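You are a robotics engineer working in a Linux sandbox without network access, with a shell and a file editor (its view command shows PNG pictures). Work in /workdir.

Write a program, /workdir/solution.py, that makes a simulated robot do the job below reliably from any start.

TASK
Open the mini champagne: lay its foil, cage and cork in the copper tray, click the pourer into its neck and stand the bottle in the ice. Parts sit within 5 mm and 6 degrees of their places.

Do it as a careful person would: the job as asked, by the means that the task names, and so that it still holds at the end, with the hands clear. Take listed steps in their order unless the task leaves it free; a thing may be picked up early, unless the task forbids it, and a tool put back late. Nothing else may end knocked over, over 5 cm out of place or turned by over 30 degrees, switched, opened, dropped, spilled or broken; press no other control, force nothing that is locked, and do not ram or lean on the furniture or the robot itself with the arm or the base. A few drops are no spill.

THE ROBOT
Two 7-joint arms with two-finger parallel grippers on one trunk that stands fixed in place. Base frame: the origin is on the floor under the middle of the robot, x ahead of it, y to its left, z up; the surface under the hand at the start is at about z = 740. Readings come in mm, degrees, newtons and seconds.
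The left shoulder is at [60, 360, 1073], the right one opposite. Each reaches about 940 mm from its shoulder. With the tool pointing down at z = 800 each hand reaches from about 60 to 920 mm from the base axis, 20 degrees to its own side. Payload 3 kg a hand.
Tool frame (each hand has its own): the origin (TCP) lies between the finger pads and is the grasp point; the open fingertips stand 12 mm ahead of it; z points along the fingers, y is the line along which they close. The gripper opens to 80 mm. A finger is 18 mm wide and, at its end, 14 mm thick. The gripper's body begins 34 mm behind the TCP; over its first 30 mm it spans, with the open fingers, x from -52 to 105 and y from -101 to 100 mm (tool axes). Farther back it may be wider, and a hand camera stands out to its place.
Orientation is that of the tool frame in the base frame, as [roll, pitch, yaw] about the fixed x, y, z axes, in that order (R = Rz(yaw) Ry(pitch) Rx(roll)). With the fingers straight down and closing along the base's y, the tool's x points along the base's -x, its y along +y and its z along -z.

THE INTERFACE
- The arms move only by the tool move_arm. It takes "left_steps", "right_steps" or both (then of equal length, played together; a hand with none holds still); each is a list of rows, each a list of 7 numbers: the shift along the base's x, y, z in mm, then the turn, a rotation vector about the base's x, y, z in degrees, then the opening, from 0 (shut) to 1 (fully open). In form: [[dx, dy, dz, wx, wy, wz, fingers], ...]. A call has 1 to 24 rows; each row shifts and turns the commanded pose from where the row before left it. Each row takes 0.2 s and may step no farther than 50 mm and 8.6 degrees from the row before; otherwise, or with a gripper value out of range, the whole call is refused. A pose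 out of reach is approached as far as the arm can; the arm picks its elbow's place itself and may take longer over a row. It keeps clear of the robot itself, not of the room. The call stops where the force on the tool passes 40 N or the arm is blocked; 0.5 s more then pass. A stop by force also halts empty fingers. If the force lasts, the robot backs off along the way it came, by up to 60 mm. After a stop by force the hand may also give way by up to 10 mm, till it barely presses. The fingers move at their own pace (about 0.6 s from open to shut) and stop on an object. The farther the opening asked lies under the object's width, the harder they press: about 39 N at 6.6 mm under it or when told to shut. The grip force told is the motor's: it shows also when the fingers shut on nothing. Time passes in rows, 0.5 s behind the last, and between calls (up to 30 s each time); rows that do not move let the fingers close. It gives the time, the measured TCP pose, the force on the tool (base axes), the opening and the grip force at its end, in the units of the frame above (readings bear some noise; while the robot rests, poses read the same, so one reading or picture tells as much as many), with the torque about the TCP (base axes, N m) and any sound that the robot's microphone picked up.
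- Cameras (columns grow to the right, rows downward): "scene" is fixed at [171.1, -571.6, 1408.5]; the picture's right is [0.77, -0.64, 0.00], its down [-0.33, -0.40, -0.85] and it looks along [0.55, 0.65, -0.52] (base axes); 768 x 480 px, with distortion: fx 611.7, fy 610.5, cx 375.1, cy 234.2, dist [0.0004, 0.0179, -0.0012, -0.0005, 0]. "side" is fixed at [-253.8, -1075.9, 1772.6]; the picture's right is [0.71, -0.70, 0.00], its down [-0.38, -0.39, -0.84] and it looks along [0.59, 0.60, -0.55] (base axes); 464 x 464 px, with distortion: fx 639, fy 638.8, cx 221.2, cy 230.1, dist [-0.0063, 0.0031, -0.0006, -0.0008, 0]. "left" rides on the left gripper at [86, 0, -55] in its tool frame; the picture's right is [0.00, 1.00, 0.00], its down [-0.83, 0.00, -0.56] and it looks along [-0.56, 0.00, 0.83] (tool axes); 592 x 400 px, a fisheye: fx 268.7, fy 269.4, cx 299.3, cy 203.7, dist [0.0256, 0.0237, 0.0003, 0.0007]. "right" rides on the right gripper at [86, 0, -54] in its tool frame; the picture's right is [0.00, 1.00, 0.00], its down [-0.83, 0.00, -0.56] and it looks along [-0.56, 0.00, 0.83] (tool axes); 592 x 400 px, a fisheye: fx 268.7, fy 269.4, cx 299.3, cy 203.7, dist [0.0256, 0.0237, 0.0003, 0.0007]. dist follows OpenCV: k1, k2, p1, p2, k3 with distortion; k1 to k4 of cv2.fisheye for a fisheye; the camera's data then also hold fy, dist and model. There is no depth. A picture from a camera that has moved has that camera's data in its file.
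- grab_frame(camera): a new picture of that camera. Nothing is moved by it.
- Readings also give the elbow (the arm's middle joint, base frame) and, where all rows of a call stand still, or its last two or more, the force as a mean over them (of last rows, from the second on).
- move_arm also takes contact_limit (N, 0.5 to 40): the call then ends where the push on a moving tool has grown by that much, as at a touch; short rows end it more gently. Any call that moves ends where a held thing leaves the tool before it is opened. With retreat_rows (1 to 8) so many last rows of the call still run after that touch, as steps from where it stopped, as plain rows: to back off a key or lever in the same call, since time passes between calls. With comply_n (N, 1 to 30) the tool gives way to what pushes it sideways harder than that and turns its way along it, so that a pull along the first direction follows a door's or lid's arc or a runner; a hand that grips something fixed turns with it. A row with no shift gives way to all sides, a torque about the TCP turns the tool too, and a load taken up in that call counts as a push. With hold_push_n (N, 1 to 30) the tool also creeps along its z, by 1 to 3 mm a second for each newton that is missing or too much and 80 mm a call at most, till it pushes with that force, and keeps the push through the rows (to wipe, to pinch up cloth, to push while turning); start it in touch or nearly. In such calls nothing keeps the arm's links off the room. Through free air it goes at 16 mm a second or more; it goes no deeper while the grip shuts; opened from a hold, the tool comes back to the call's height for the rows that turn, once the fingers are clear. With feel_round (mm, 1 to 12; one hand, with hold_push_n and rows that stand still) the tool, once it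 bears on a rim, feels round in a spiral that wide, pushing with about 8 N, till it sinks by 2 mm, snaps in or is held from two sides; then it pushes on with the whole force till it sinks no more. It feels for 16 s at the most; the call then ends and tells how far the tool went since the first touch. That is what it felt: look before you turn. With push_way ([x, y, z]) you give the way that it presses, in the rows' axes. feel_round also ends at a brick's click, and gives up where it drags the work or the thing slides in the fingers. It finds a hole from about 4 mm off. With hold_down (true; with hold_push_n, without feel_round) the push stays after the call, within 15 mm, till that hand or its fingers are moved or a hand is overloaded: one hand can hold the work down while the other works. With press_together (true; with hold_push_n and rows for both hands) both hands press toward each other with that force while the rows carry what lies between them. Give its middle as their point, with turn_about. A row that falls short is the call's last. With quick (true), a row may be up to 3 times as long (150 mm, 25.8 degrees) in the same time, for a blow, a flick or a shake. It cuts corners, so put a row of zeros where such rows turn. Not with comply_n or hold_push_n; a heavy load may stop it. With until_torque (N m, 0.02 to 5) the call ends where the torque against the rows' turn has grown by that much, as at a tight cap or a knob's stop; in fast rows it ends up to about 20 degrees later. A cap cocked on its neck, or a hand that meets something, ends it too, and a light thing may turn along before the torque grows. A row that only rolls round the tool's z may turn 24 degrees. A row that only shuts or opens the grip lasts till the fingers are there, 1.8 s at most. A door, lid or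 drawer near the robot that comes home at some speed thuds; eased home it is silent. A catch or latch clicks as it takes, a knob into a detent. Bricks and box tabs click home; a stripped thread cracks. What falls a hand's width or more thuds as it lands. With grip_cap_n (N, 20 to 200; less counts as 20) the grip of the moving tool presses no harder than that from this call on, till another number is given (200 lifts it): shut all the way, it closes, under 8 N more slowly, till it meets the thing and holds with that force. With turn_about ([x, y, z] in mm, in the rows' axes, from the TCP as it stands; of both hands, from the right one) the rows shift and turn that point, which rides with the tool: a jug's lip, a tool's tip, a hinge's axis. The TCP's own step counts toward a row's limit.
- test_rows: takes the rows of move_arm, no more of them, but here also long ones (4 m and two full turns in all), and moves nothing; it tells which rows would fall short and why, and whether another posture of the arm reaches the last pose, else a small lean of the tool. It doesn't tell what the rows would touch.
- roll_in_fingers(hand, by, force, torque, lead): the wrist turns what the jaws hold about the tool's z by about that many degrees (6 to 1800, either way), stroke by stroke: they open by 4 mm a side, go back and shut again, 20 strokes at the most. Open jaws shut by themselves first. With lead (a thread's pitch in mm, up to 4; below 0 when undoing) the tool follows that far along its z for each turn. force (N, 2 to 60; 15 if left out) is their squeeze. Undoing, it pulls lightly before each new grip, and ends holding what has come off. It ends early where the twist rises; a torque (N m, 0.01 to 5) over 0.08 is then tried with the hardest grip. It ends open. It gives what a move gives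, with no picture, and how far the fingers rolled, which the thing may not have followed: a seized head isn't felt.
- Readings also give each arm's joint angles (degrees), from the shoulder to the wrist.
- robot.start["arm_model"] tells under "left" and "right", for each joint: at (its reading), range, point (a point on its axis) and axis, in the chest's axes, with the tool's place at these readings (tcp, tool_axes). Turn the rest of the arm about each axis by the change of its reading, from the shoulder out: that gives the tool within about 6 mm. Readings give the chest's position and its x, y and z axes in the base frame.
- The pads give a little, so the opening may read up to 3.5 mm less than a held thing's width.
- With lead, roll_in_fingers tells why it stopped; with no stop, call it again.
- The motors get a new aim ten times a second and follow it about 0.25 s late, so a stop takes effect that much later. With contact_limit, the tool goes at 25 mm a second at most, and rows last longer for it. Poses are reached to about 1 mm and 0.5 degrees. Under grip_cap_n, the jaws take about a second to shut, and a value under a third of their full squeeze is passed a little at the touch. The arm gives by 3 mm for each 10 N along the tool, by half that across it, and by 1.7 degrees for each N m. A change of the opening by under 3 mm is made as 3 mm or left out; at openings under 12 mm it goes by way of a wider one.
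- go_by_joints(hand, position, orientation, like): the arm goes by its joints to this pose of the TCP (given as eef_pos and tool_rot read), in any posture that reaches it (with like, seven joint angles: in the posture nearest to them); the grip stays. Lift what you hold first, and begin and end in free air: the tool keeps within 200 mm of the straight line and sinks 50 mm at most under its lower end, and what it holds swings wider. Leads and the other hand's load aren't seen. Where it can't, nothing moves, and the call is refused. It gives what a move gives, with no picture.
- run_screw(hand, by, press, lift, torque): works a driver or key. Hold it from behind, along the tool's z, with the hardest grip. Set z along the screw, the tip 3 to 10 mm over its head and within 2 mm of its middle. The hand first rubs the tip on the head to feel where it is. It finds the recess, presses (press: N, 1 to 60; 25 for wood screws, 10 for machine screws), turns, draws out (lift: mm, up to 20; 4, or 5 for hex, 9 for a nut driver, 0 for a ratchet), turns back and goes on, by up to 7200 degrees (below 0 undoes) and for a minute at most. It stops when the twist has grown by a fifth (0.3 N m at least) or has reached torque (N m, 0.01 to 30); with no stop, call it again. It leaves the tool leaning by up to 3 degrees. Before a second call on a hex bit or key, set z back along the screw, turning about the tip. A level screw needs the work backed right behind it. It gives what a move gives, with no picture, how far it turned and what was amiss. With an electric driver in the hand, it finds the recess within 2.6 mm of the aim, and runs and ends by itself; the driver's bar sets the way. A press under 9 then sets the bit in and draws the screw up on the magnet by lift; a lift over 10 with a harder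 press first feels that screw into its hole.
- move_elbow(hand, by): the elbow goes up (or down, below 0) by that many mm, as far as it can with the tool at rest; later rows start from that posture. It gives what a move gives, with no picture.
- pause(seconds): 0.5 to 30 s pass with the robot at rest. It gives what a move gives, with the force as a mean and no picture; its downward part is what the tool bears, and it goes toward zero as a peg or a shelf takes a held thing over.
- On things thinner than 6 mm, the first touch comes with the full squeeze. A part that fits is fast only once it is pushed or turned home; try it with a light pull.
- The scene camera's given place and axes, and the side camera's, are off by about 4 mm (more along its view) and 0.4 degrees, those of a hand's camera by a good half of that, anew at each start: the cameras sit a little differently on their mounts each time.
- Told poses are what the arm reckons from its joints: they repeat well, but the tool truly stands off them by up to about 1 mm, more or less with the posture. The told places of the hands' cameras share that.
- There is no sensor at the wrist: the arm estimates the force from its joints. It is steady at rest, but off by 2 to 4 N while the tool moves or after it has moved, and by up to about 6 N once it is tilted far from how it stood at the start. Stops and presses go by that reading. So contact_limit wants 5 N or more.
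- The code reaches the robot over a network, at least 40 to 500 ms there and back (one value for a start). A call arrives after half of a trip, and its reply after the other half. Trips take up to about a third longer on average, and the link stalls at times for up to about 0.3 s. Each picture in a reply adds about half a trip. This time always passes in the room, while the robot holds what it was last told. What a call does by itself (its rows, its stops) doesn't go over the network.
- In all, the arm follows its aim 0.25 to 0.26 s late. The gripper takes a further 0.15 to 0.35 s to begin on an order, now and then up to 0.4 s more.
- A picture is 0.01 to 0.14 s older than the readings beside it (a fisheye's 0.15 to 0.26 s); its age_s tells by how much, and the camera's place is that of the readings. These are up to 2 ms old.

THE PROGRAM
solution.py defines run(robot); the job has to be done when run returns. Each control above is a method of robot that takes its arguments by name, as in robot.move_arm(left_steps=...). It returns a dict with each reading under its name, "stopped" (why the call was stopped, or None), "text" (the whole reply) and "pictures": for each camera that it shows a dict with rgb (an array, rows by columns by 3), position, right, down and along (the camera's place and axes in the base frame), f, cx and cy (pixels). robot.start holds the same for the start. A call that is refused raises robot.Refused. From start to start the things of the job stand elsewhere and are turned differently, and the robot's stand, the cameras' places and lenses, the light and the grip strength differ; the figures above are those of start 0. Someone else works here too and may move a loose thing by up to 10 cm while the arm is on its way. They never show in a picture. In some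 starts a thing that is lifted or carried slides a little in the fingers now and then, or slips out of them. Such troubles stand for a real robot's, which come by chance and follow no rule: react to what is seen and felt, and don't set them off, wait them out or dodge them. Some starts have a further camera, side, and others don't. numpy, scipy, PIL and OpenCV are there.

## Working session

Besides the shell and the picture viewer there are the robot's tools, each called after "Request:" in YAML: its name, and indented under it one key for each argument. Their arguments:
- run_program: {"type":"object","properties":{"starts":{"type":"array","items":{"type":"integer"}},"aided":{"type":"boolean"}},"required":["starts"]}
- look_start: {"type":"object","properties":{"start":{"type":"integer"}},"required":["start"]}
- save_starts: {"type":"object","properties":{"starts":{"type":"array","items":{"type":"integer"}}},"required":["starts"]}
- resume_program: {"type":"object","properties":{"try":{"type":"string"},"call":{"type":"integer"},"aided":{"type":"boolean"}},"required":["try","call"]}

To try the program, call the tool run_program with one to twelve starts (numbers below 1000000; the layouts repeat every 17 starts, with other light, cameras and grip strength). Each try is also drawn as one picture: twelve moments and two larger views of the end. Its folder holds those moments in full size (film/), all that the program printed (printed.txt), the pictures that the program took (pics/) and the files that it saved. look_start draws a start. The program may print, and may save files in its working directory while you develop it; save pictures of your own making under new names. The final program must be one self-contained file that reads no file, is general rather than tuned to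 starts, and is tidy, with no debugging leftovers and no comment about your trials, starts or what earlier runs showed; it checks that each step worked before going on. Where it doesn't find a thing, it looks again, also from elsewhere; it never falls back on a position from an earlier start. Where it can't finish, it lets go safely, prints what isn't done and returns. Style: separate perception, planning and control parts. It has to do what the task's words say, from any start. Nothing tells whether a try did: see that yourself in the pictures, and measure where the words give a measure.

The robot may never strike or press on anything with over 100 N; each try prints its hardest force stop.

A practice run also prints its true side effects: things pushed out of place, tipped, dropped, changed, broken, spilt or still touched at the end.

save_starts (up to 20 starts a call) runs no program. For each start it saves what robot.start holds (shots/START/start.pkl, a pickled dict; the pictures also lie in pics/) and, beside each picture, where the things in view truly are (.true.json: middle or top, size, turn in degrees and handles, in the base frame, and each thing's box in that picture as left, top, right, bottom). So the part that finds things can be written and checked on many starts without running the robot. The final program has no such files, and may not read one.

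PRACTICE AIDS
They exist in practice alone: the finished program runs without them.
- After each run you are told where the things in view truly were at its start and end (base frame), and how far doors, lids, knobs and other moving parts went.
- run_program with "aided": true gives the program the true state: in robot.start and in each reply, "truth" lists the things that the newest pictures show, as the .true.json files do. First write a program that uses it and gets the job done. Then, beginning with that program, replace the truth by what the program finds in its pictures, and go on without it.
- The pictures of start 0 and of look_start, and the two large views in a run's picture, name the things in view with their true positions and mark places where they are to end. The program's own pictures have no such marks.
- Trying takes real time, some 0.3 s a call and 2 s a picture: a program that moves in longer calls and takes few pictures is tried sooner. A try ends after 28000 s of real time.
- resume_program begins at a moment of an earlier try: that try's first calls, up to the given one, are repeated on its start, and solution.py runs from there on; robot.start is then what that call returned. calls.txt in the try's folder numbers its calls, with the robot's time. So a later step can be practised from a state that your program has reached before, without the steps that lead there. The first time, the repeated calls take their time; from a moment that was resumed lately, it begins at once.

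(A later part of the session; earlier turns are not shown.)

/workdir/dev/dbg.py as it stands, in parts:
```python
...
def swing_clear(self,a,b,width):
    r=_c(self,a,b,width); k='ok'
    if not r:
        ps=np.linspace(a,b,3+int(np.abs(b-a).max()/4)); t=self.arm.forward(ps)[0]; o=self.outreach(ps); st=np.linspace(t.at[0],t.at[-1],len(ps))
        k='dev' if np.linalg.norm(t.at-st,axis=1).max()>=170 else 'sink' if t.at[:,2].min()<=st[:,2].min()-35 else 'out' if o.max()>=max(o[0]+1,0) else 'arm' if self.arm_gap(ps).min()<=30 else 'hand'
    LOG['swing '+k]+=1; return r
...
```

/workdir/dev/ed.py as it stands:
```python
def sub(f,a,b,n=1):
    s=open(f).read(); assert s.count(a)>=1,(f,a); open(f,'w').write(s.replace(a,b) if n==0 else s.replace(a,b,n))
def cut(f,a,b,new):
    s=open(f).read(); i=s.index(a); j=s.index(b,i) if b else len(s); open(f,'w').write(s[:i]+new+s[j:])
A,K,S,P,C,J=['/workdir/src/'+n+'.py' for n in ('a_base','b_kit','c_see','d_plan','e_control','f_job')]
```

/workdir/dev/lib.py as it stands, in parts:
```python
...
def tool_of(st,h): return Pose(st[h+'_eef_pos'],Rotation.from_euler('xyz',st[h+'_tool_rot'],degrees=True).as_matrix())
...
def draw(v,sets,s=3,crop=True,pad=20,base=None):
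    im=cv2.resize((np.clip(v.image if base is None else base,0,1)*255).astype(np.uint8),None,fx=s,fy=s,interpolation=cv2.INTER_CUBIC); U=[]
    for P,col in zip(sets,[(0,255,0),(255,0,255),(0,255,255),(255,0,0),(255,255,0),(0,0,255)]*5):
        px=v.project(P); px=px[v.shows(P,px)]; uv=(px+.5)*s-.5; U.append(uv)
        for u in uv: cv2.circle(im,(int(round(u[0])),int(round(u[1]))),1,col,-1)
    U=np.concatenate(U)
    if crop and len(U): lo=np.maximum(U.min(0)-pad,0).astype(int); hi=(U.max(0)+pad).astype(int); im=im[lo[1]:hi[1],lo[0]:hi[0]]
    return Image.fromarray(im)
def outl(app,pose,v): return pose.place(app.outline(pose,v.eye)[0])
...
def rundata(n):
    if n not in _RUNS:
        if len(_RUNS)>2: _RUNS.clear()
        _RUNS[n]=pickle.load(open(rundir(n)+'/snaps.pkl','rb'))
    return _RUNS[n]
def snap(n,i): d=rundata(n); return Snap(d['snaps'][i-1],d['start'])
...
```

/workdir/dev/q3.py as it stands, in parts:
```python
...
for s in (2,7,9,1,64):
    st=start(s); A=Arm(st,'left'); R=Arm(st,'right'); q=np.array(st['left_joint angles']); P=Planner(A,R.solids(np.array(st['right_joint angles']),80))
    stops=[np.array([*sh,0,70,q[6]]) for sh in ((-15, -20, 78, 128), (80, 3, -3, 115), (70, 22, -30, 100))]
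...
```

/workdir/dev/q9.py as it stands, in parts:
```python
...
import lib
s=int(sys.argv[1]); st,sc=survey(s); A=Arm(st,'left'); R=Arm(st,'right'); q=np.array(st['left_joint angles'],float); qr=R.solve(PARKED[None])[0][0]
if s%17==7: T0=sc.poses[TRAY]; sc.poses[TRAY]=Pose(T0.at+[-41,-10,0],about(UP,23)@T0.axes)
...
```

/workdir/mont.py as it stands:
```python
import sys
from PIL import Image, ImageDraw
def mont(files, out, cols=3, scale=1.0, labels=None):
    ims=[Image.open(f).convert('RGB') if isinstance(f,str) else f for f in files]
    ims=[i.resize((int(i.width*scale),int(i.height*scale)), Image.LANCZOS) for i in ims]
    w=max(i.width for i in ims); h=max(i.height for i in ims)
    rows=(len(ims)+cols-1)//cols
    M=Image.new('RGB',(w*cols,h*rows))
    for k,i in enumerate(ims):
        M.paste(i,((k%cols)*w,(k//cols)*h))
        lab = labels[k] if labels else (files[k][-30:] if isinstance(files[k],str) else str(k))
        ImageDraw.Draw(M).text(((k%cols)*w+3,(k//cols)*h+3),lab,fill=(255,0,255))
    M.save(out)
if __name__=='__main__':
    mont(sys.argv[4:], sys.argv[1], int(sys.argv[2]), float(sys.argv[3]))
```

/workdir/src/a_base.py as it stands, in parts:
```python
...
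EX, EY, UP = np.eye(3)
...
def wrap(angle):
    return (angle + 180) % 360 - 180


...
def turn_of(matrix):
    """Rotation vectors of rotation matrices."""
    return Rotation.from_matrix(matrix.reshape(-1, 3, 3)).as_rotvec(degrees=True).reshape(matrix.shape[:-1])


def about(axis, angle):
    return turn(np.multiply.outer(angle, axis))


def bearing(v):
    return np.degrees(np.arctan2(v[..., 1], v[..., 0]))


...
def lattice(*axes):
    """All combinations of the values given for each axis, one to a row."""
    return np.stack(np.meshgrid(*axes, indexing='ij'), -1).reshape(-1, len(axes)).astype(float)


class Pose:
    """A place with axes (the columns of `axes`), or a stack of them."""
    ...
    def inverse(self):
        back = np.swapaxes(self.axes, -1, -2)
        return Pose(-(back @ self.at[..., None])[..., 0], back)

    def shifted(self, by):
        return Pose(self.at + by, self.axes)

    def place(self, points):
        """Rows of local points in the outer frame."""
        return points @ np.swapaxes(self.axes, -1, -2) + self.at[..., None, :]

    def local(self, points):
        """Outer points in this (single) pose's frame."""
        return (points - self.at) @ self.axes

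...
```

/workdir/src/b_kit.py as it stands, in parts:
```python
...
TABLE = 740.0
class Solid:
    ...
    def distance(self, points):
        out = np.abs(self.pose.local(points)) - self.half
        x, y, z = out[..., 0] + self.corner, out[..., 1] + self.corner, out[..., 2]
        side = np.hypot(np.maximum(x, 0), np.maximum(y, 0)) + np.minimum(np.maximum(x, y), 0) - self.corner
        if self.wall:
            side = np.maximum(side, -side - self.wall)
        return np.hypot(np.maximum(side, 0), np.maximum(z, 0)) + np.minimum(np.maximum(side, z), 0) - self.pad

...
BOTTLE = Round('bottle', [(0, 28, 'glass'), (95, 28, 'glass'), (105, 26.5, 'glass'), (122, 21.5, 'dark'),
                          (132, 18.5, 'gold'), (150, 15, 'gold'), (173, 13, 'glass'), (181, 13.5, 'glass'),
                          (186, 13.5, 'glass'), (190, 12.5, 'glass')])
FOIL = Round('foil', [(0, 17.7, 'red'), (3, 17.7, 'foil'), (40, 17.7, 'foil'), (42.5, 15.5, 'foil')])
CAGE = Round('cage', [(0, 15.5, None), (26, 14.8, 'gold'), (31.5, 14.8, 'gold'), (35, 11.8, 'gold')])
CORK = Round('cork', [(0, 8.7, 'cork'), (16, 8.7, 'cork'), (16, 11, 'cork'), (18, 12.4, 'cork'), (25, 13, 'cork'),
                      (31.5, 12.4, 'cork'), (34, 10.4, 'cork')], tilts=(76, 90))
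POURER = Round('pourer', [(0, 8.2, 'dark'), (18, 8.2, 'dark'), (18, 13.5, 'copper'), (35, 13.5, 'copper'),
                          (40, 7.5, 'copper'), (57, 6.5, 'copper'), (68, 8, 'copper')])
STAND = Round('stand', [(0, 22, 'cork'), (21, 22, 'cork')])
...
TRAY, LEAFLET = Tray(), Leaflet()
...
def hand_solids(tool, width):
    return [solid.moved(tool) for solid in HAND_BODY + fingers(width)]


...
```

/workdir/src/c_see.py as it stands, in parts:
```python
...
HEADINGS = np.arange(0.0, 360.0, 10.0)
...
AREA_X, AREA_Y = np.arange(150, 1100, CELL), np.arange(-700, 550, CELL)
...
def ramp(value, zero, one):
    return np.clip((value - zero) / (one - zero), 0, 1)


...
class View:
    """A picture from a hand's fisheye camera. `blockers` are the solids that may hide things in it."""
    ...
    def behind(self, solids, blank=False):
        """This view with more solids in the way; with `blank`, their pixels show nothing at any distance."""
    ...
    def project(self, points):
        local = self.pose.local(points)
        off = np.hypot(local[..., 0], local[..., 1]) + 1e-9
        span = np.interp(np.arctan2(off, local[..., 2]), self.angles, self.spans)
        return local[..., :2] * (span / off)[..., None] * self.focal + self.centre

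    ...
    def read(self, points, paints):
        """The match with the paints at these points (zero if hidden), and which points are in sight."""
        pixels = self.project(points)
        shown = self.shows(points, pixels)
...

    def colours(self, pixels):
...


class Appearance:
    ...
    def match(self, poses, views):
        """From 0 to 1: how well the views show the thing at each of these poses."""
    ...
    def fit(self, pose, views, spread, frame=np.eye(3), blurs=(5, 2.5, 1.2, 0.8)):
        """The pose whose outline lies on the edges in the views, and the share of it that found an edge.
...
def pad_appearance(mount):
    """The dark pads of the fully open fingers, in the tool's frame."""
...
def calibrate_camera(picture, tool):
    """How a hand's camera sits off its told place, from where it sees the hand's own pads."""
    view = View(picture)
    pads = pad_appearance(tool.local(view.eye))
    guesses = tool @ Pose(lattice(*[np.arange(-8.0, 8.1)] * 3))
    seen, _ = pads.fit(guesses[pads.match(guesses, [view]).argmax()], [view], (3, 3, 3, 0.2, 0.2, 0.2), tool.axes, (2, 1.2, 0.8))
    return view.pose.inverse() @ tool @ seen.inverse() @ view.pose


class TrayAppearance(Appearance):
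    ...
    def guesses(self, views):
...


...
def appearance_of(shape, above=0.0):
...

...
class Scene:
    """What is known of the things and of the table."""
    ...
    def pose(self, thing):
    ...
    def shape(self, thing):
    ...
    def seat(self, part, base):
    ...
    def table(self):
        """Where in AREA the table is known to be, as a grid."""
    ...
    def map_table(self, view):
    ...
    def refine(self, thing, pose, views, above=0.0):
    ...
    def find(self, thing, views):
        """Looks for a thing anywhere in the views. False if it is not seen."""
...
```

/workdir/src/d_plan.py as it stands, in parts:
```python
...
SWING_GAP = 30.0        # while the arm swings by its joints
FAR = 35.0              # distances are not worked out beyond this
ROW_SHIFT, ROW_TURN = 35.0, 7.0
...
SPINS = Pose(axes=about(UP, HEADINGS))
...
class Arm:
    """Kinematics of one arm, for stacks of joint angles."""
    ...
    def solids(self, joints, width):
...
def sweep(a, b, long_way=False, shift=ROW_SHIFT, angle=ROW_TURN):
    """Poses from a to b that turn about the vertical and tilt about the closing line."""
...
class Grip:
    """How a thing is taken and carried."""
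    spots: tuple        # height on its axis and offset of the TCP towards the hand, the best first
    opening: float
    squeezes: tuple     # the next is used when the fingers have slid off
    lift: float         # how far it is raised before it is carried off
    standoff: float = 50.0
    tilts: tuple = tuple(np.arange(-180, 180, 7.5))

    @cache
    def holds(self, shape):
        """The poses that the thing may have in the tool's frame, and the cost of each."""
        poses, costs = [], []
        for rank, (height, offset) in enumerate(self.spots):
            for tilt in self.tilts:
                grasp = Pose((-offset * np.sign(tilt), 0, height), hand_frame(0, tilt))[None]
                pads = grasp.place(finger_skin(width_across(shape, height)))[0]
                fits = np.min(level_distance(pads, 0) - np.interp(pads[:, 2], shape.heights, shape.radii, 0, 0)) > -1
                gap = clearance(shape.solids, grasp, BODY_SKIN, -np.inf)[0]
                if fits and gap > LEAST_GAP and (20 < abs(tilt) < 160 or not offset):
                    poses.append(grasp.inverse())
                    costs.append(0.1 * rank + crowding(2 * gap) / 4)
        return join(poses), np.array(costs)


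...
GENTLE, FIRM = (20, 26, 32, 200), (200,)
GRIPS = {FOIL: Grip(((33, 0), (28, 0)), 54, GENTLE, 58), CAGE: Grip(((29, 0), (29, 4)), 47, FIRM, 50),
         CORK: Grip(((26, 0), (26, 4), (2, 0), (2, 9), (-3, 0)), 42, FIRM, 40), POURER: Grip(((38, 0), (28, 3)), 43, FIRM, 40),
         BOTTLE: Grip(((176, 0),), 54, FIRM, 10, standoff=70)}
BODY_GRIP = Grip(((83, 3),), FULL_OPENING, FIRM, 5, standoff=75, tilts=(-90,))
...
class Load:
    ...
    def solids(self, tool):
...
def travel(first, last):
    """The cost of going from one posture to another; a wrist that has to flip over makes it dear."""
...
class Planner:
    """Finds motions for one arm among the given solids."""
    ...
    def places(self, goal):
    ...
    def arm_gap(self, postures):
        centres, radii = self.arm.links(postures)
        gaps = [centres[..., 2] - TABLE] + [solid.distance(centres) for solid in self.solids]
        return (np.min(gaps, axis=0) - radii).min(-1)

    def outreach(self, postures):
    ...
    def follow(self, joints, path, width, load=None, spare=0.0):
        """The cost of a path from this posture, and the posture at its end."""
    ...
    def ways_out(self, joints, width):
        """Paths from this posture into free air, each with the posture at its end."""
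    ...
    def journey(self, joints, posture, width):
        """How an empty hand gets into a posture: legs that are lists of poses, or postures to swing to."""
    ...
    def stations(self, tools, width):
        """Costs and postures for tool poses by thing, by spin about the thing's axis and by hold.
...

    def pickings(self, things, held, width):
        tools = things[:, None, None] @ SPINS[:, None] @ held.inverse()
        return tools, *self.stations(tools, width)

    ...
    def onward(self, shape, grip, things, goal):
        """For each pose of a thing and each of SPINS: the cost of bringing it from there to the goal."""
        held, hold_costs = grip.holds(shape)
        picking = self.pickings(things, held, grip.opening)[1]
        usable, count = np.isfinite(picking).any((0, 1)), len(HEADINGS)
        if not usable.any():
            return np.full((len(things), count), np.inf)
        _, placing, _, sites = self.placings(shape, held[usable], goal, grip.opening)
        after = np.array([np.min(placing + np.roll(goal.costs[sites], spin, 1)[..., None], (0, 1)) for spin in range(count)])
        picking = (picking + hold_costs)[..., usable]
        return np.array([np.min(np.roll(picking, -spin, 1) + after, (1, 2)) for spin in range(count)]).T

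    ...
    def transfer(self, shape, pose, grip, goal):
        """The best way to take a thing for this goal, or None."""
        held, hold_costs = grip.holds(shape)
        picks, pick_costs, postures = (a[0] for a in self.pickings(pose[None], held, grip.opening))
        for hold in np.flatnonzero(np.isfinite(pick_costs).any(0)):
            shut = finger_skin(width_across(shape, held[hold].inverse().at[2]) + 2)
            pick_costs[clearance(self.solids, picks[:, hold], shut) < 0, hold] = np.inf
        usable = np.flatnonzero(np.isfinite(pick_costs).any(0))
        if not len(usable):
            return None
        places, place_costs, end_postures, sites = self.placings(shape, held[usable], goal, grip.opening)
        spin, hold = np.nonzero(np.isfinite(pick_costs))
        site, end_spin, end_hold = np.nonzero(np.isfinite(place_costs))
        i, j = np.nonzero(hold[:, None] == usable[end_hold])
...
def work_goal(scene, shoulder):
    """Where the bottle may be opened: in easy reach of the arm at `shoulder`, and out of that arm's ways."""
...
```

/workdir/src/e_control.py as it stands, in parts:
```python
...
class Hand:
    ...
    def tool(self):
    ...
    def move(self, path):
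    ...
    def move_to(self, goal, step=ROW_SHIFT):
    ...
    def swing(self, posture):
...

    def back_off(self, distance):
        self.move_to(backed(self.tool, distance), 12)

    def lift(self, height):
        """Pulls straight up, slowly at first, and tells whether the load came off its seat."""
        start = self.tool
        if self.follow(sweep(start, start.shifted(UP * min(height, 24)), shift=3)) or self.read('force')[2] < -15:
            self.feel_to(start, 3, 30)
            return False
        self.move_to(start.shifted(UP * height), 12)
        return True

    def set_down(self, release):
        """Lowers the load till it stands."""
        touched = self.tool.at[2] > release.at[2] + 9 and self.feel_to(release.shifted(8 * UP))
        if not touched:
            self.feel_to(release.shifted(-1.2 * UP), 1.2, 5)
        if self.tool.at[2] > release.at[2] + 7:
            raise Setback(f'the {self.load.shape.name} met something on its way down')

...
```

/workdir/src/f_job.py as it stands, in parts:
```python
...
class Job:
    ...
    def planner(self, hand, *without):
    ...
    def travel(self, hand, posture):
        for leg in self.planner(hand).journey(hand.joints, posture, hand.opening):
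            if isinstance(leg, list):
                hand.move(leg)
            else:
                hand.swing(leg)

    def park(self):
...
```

View /workdir/runs/036_start16/film.png

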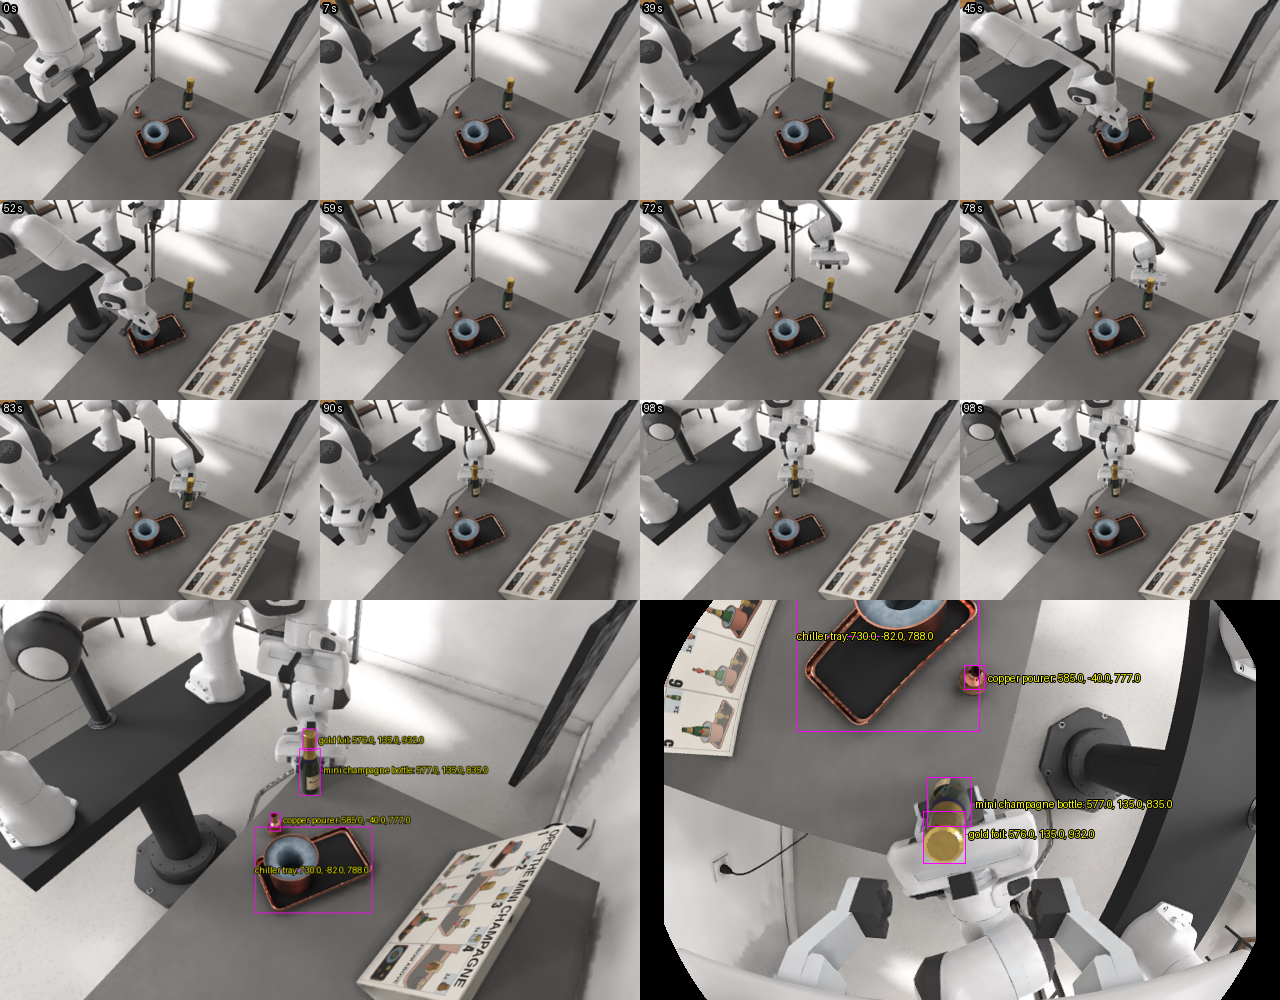

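```bash
cd /workdir/dev && cat > /tmp/e.py <<'E'
from ed import *
sub(P,"""        gaps = [centres[..., 2] - TABLE] + [solid.distance(centres) for solid in self.solids]
        return (np.min(gaps, axis=0) - radii).min(-1)""",
"""        gaps = [centres[..., 2] - TABLE] + [solid.distance(centres) for solid in self.solids]
        wrist_gaps = [solid.distance(centres[..., -2, :]) - WRIST_BERTH for solid in self.solids if solid.pad]
        return np.min([(np.min(gaps, axis=0) - radii).min(-1), *wrist_gaps], axis=0)""")
sub(P,"FAR = 35.0 ","WRIST_BERTH = 113.0     # the robot keeps a wrist's centre this far from the balls that cover the other arm\nFAR = 35.0 ")
sub(P,"""    tilts: tuple = tuple(np.arange(-180, 180, 7.5))
""","""    tilts: tuple = tuple(np.arange(-180, 180, 7.5))
    spin_costs: tuple = (0.0,) * len(HEADINGS)      # for each of SPINS about the thing's axis
""")
sub(P,"""GRIPS = {FOIL: Grip(((33, 0), (28, 0)), 54, GENTLE, 58), CAGE: Grip(((29, 0), (29, 4)), 47, FIRM, 50),
         CORK: Grip(((26, 0), (26, 4), (2, 0), (2, 9), (-3, 0)), 42, FIRM, 40), POURER: Grip(((38, 0), (28, 3)), 43, FIRM, 40),
""","""OFF_THE_WIRES = tuple(np.interp(np.abs(HEADINGS % 90 - 45), (5, 15, 25, 35), (8, 3, 0.2, 0)))     # a wire digs into a pad and sticks
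GRIPS = {FOIL: Grip(((33, 0), (28, 0)), 54, GENTLE, 58),
         CAGE: Grip(((29, 0), (29, 4)), 47, FIRM, 50, spin_costs=OFF_THE_WIRES),
         CORK: Grip(((31, 0), (31, 4), (27, 0), (2, 0), (2, 9), (-3, 0)), 42, FIRM, 40),
         POURER: Grip(((38, 0), (28, 3)), 43, FIRM, 40),
""")
sub(P,"""    def pickings(self, things, held, width):
        tools = things[:, None, None] @ SPINS[:, None] @ held.inverse()
        return tools, *self.stations(tools, width)""","""    def pickings(self, things, held, grip):
        tools = things[:, None, None] @ SPINS[:, None] @ held.inverse()
        costs, postures = self.stations(tools, grip.opening)
        return tools, costs + np.array(grip.spin_costs)[:, None], postures""")
sub(P,"self.pickings(things, held, grip.opening)","self.pickings(things, held, grip)")
sub(P,"self.pickings(pose[None], held, grip.opening)","self.pickings(pose[None], held, grip)")
sub(P,"inverse().at[2]) + 2)","inverse().at[2]) - 3)")
sub(J,"""        for leg in self.planner(hand).journey(hand.joints, posture, hand.opening):
            if isinstance(leg, list):
                hand.move(leg)
            else:
                hand.swing(leg)
""","""        hand.travel(self.planner(hand).journey(hand.joints, posture, hand.opening), posture)
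""")
sub(C,"""    def back_off(self""","""    def travel(self, legs, posture):
        \"\"\"Goes along the legs of a journey into this posture.\"\"\"
        try:
            for leg in legs:
                if isinstance(leg, list):
                    self.move(leg)
                else:
                    self.swing(leg)
        except Setback:
            self.arm.shunned.append(posture)
            raise

    def back_off(self""")
cut(C,"    def lift(self","    def set_down","""    def lift(self, height):
        \"\"\"Pulls straight up, slowly at first, and tells whether the load came off its seat.\"\"\"
        start = self.tool
        slow = start.shifted(UP * min(height, 30))
        if self.follow(sweep(start, slow, shift=3) + sweep(slow, start.shifted(UP * height), shift=10)) or self.read('force')[2] < -15:
            self.move_to(start, 3)
            return False
        return True

""")
E
PYTHONPATH=. python /tmp/e.py; cat > w9.py <<'E'
from lib import *
run=(31,5); S=[snap(run,i) for i in range(1,6)]
for s in S: print(s.side,s.tool.at,Pose(*s.d['mount']).at,turn_of(Pose(*s.d['mount']).axes))
T={}
for s in S: T.update(s.truth)
print({k:(v['centre'],v['yaw']) for k,v in T.items()})
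tp=Pose((*T['tray']['centre'][:2],740),about(UP,T['tray']['yaw'])); bp=Pose((*T['bottle']['centre'][:2],740),about(UP,T['bottle']['yaw']))
sc=Scene(); ims=[]
for s in S[2:]:
    for th,p in ((TRAY,tp),(BOTTLE,bp)):
        r,sup=sc.refine(th,p,[s.view]); print(s.side,th.name,(r.at-p.at),round(wrap(r.yaw-p.yaw),1),round(sup,2))
    ims.append(draw(s.view,[outl(appearance_of(TRAY),tp,s.view),outl(appearance_of(sc.shape(BOTTLE)),bp,s.view)],s=1,crop=False))
mont(ims,3).save('/workdir/view/a.png') if False else Image.fromarray(np.hstack([np.array(i) for i in ims])).save('/workdir/view/a.png')
E
OMP_NUM_THREADS=1 python w9.py
```

```text
left [ 542.2  234.7 1100.6] [0. 0. 0.] [0. 0. 0.]
right [ 554.  -299.5 1127.6] [0. 0. 0.] [0. 0. 0.]
left [ 542.2  234.7 1100.6] [2.47 1.48 1.56] [0.   0.05 0.11]
right [ 554.  -299.5 1127.6] [-2.13 -2.19 -8.79] [ 0.04 -0.    0.06]
right [ 539.6 -390.2 1079.3] [-2.13 -2.19 -8.79] [ 0.04 -0.    0.06]
{'tray': ([584.0, -57.0, 788.0], -167.0), 'bottle': ([317.0, -6.0, 835.0], 121.0), 'foil': ([317.0, -6.0, 932.0], 121.0), 'pourer': ([540.0, -215.0, 777.0], 0.0), 'leaflet': ([560.0, 235.0, 873.0], -11.0)}
left tray [-1.01 -1.71 -0.61] 0.0 0.86
left bottle [0. 0. 0.] 0.0 0.0
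right tray [-9.96 -3.05  0.08] -0.4 0.96
right bottle [0. 0. 0.] 0.0 0.0
right tray [-6.28 -6.31 -0.33] -0.5 0.98
right bottle [-9.87  0.2   0.03] 0.0 0.73
```

View /workdir/view/a.png

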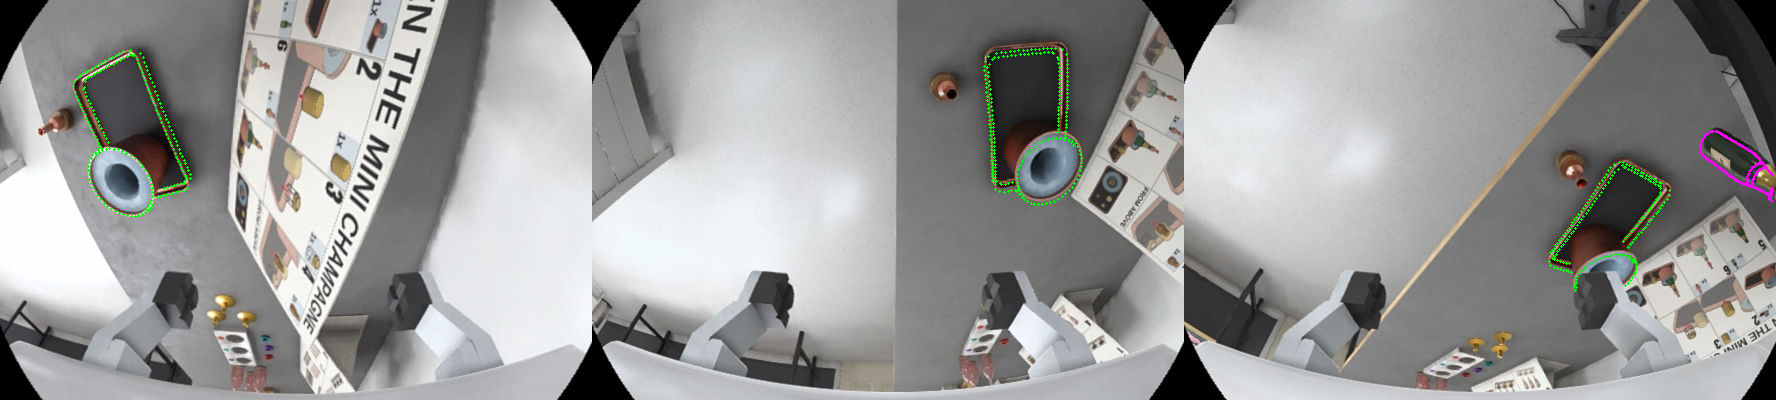

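```bash
cd /workdir/dev && cat > w10.py <<'E'
from lib import *
run=(31,5); ims=[]
for i in (2,4,5):
    s=snap(run,i); pic=s.d['picture']; m=calibrate_camera(pic,s.tool); print(i,m.at,turn_of(m.axes))
    v=View(pic,m); pads=pad_appearance(s.tool.local(v.eye)); v0=View(pic)
    g=s.tool@Pose(lattice(*[np.arange(-8.0,8.1)]*3)); mt=pads.match(g,[v0]); k=np.argsort(-mt)[:3]; print('  best',s.tool.local(g.at[k]).tolist().__repr__()[:0],s.tool.local(g.at[k]).round().tolist(),mt[k])
    im=np.array(draw(v,[outl(pads,s.tool,v)],s=4,pad=40)); ims.append(im)
w=min(i.shape[1] for i in ims); Image.fromarray(np.vstack([i[:,:w] for i in ims])).save('/workdir/view/a.png')
st=start(5); print(calibrate_camera(st['pictures']['right'],tool_of(st,'right')).at)
E
OMP_NUM_THREADS=1 python w10.py
```

```text
2 [-2.13 -2.19 -8.79] [ 0.04 -0.    0.06]
  best  [[-6.0, 2.0, 6.0], [-7.0, 2.0, 7.0], [-7.0, 2.0, 6.0]] [0.45 0.45 0.44]
4 [-2.08 -2.06 -8.7 ] [ 0.04 -0.02  0.04]
  best  [[-6.0, 2.0, 6.0], [-7.0, 2.0, 7.0], [-7.0, 2.0, 6.0]] [0.49 0.49 0.48]
5 [ 2.18  0.96 -0.42] [-0.01  0.07  0.1 ]
  best  [[0.0, -2.0, 1.0], [-1.0, -2.0, 1.0], [1.0, -2.0, 1.0]] [0.64 0.58 0.57]
[-2.23 -2.21 -8.78]
```

View /workdir/view/a.png

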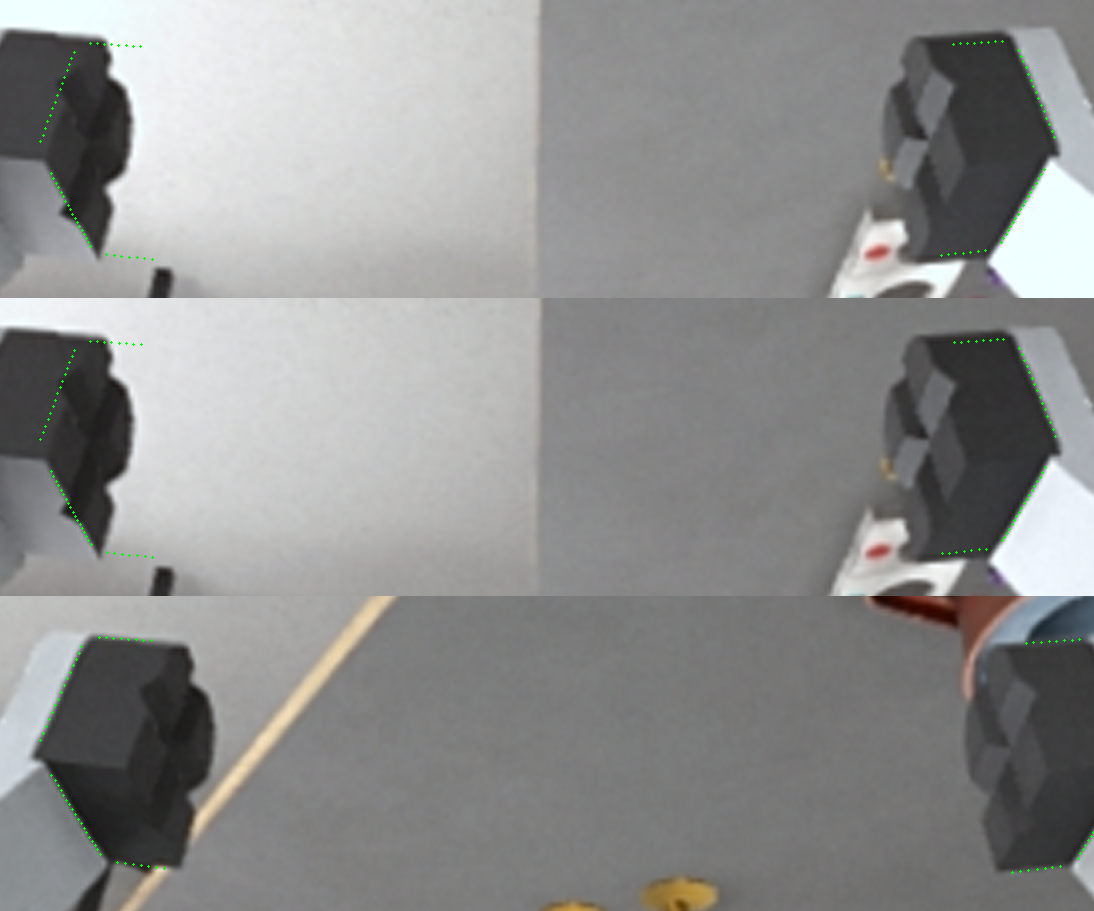

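```bash
cd /workdir/dev && cat > w11.py <<'E'
from lib import *
def cal2(picture, tool, verbose=False):
    view = View(picture)
    pads = pad_appearance(tool.local(view.eye))
    shifts=lattice(*[np.arange(-8.0, 8.1)] * 3); guesses = tool @ Pose(shifts)
    points,_,outward,_=pads.edges_
    inner,outer=(np.log(view.colours(view.project(guesses.place(points+s*0.9*outward))).mean(-1)+0.02) for s in (-1,1))
    score=ramp(outer-inner,0.05,0.4).mean(1)
    k=score.argmax(); far=np.linalg.norm(shifts-shifts[k],axis=1)>4
    seen,sup = pads.fit(guesses[k], [view], (3, 3, 3, 0.2, 0.2, 0.2), tool.axes, (2, 1.2, 0.8))
    return view.pose.inverse() @ tool @ seen.inverse() @ view.pose, score[k], score[far].max(), sup
R=[]
for s in range(77):
    st=start(s)
    for h in ('left','right'):
        tool=tool_of(st,h); a=calibrate_camera(st['pictures'][h],tool); b,sc,sec,sup=cal2(st['pictures'][h],tool)
        d=np.linalg.norm(a.at-b.at); R.append((d,sc,sec,sup,*b.at))
        if d>0.7 or sc-sec<0.15 or sup<0.75: print(s,h,a.at,b.at,round(sc,2),round(sec,2),round(sup,2))
R=np.array(R); print(np.percentile(R,[0,5,50,95,100],axis=0))
E
OMP_NUM_THREADS=1 python w11.py
```

```text
5 right [-2.23 -2.21 -8.78] [ 2.23  0.93 -0.72] 0.78 0.7 0.79
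22 right [-3.06 -0.7  -5.02] [1.29 1.81 2.55] 0.88 0.71 0.89
56 right [-4.05 -3.47 -6.41] [ 0.35 -0.75  1.25] 0.8 0.68 0.8
73 right [-2.99 -1.86 -8.73] [ 1.43  0.71 -0.88] 0.82 0.67 0.82
[[ 0.    0.78  0.57  0.79 -4.07 -4.24 -6.64]
 [ 0.    0.92  0.59  0.92 -2.43 -2.43 -5.  ]
 [ 0.01  1.    0.63  1.    0.18 -0.12 -0.12]
 [ 0.02  1.    0.67  1.    3.18  2.19  4.24]
 [ 9.73  1.    0.71  1.    6.73  4.14  7.74]]
```

```bash
cd /workdir/dev && cat > /tmp/e.py <<'E'
from ed import *
cut(S,"    guesses = tool @ Pose(lattice(*[np.arange(-8.0, 8.1)] * 3))","    return view.pose.inverse() @ tool","""    guesses = tool @ Pose(lattice(*[np.arange(-10.0, 10.1)] * 3))
    points, _, outward, _ = pads.edges_
    inner, outer = (view.colours(view.project(guesses.place(points + side * outward))).mean(-1) + 0.02 for side in (-0.9, 0.9))
    best = ramp(np.log(outer / inner), 0.05, 0.4).sum(1).argmax()
    seen, _ = pads.fit(guesses[best], [view], (3, 3, 3, 0.2, 0.2, 0.2), tool.axes, (2, 1.2, 0.8))
""")
E
PYTHONPATH=. python /tmp/e.py; OMP_NUM_THREADS=1 python w11.py; cat > q15.py <<'E'
from lib import *
import dbg
run=(31,5); S=[snap(run,i) for i in range(1,6)]; st=rundata(run)['start']
V=[View(s.d['picture'],calibrate_camera(S[0 if s.side=='left' else 1].d['picture'],S[0 if s.side=='left' else 1].tool),hand_solids(s.tool,80)).behind(s.other) for s in S[2:]]
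sc=Scene()
for th in (TRAY,LEAFLET,STAND,BOTTLE): print(th.name,sc.find(th,V),sc.poses[th].at,sc.poses[th].yaw)
for v in V: sc.map_table(v)
L,R=Arm(st,'left'),Arm(st,'right'); ql=np.array(st['left_joint angles']); qr=np.array(S[4].d['reading']['right_joint angles'])
P=Planner(L,sc.solids(BOTTLE)+R.solids(qr,80),sc.poses); g=work_goal(sc,R.shoulder); print(g.places.at[:,:2].tolist(),g.costs[:,0])
T=P.transfer(sc.shape(BOTTLE),sc.pose(BOTTLE),BODY_GRIP,g); print(T.cost,T.pick.at,bearing(T.pick.z),T.posture)
P=Planner(L,sc.solids()+R.solids(qr,80),sc.poses)
print(ql,[ (len(p),q) for p,q in P.ways_out(T.posture,80)])
stops = [np.array([*arm, 0, 70, ql[6]]) for arm in ((-15, -20, 78, 128), (77, 3, -5, 124))]
print([P.swing_clear(a,b,80) for a,b in zip([ql]+stops,stops)], [(len(p),q) for p,q in P.ways_out(stops[1],80)])
try: print([len(l) if isinstance(l,list) else l for l in P.journey(ql,T.posture,80)])
except NoWay as e: print(e)
im=np.kron((sc.table()*120+(sc.bare.reshape(len(AREA_X),-1)>0)*100)[::-1,::-1],np.ones((4,4))).astype(np.uint8); Image.fromarray(im).save('/workdir/view/a.png')
E
OMP_NUM_THREADS=1 python q15.py
```

```text
5 right [ 2.23  0.93 -0.72] [ 2.23  0.93 -0.72] 0.78 0.7 0.79
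56 right [ 0.35 -0.75  1.25] [ 0.35 -0.75  1.25] 0.8 0.68 0.8
73 right [ 1.43  0.71 -0.88] [ 1.43  0.71 -0.88] 0.82 0.67 0.82
[[ 0.    0.78  0.57  0.79 -4.07 -4.24 -6.64]
 [ 0.    0.92  0.59  0.92 -2.43 -2.43 -5.  ]
 [ 0.    1.    0.63  1.    0.18 -0.12 -0.12]
 [ 0.    1.    0.67  1.    3.18  2.19  4.24]
 [ 0.    1.    0.71  1.    6.73  4.14  7.74]]
tray True [581.18 -57.75 740.  ] -167.33788721993312
leaflet True [538.61 139.7  740.  ] -10.811667476350038
stand True [ 539.36 -213.41  740.  ] -4.441825338914183e-06
bottle True [312.54  -2.36 739.78] 120.99995150606507
[[390.0, 90.0], [420.0, 90.0], [390.0, 60.0], [370.0, 110.0], [450.0, 90.0], [420.0, 60.0], [380.0, 30.0], [480.0, 90.0], [450.0, 60.0], [510.0, 90.0], [360.0, 10.0], [410.0, 30.0], [540.0, 90.0], [570.0, 80.0], [480.0, 60.0], [600.0, 80.0]] [0.32 0.51 0.62 0.72 0.86 0.95 1.09 1.27 1.59 1.6  1.71 1.79 1.88 2.08 2.32 2.33]
3.1611069288154634 [309.85  -1.41 822.78] -19.00001951515303 [126.23  35.67 -27.39 153.89 -97.54  75.16   8.15]
[  8.1  -9.8   6.1 125.2   1.3  64.4  13.8] [(0, array([126.23,  35.67, -27.39, 153.89, -97.54,  75.16,   8.15]))]
[np.True_, np.True_] [(0, array([ 77. ,   3. ,  -5. , 124. ,   0. ,  70. ,  13.8])), (1, array([ 77.02,   1.29,  -5.  , 122.25,  -0.14,  73.46,  13.9 ])), (0, array([ 77. ,   3. ,  -5. , 124. ,   0. ,  70. ,  13.8])), (0, array([ 77. ,   3. ,  -5. , 124. ,   0. ,  70. ,  13.8]))]
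[array([-15. , -20. ,  78. , 128. ,   0. ,  70. ,  13.8]), array([ 77. ,   3. ,  -5. , 124. ,   0. ,  70. ,  13.8]), 0, array([ 92.76,  14.43,  -7.35, 132.69, -24.71,  74.1 ,  14.64]), array([126.23,  35.67, -27.39, 153.89, -97.54,  75.16,   8.15]), 1]
```

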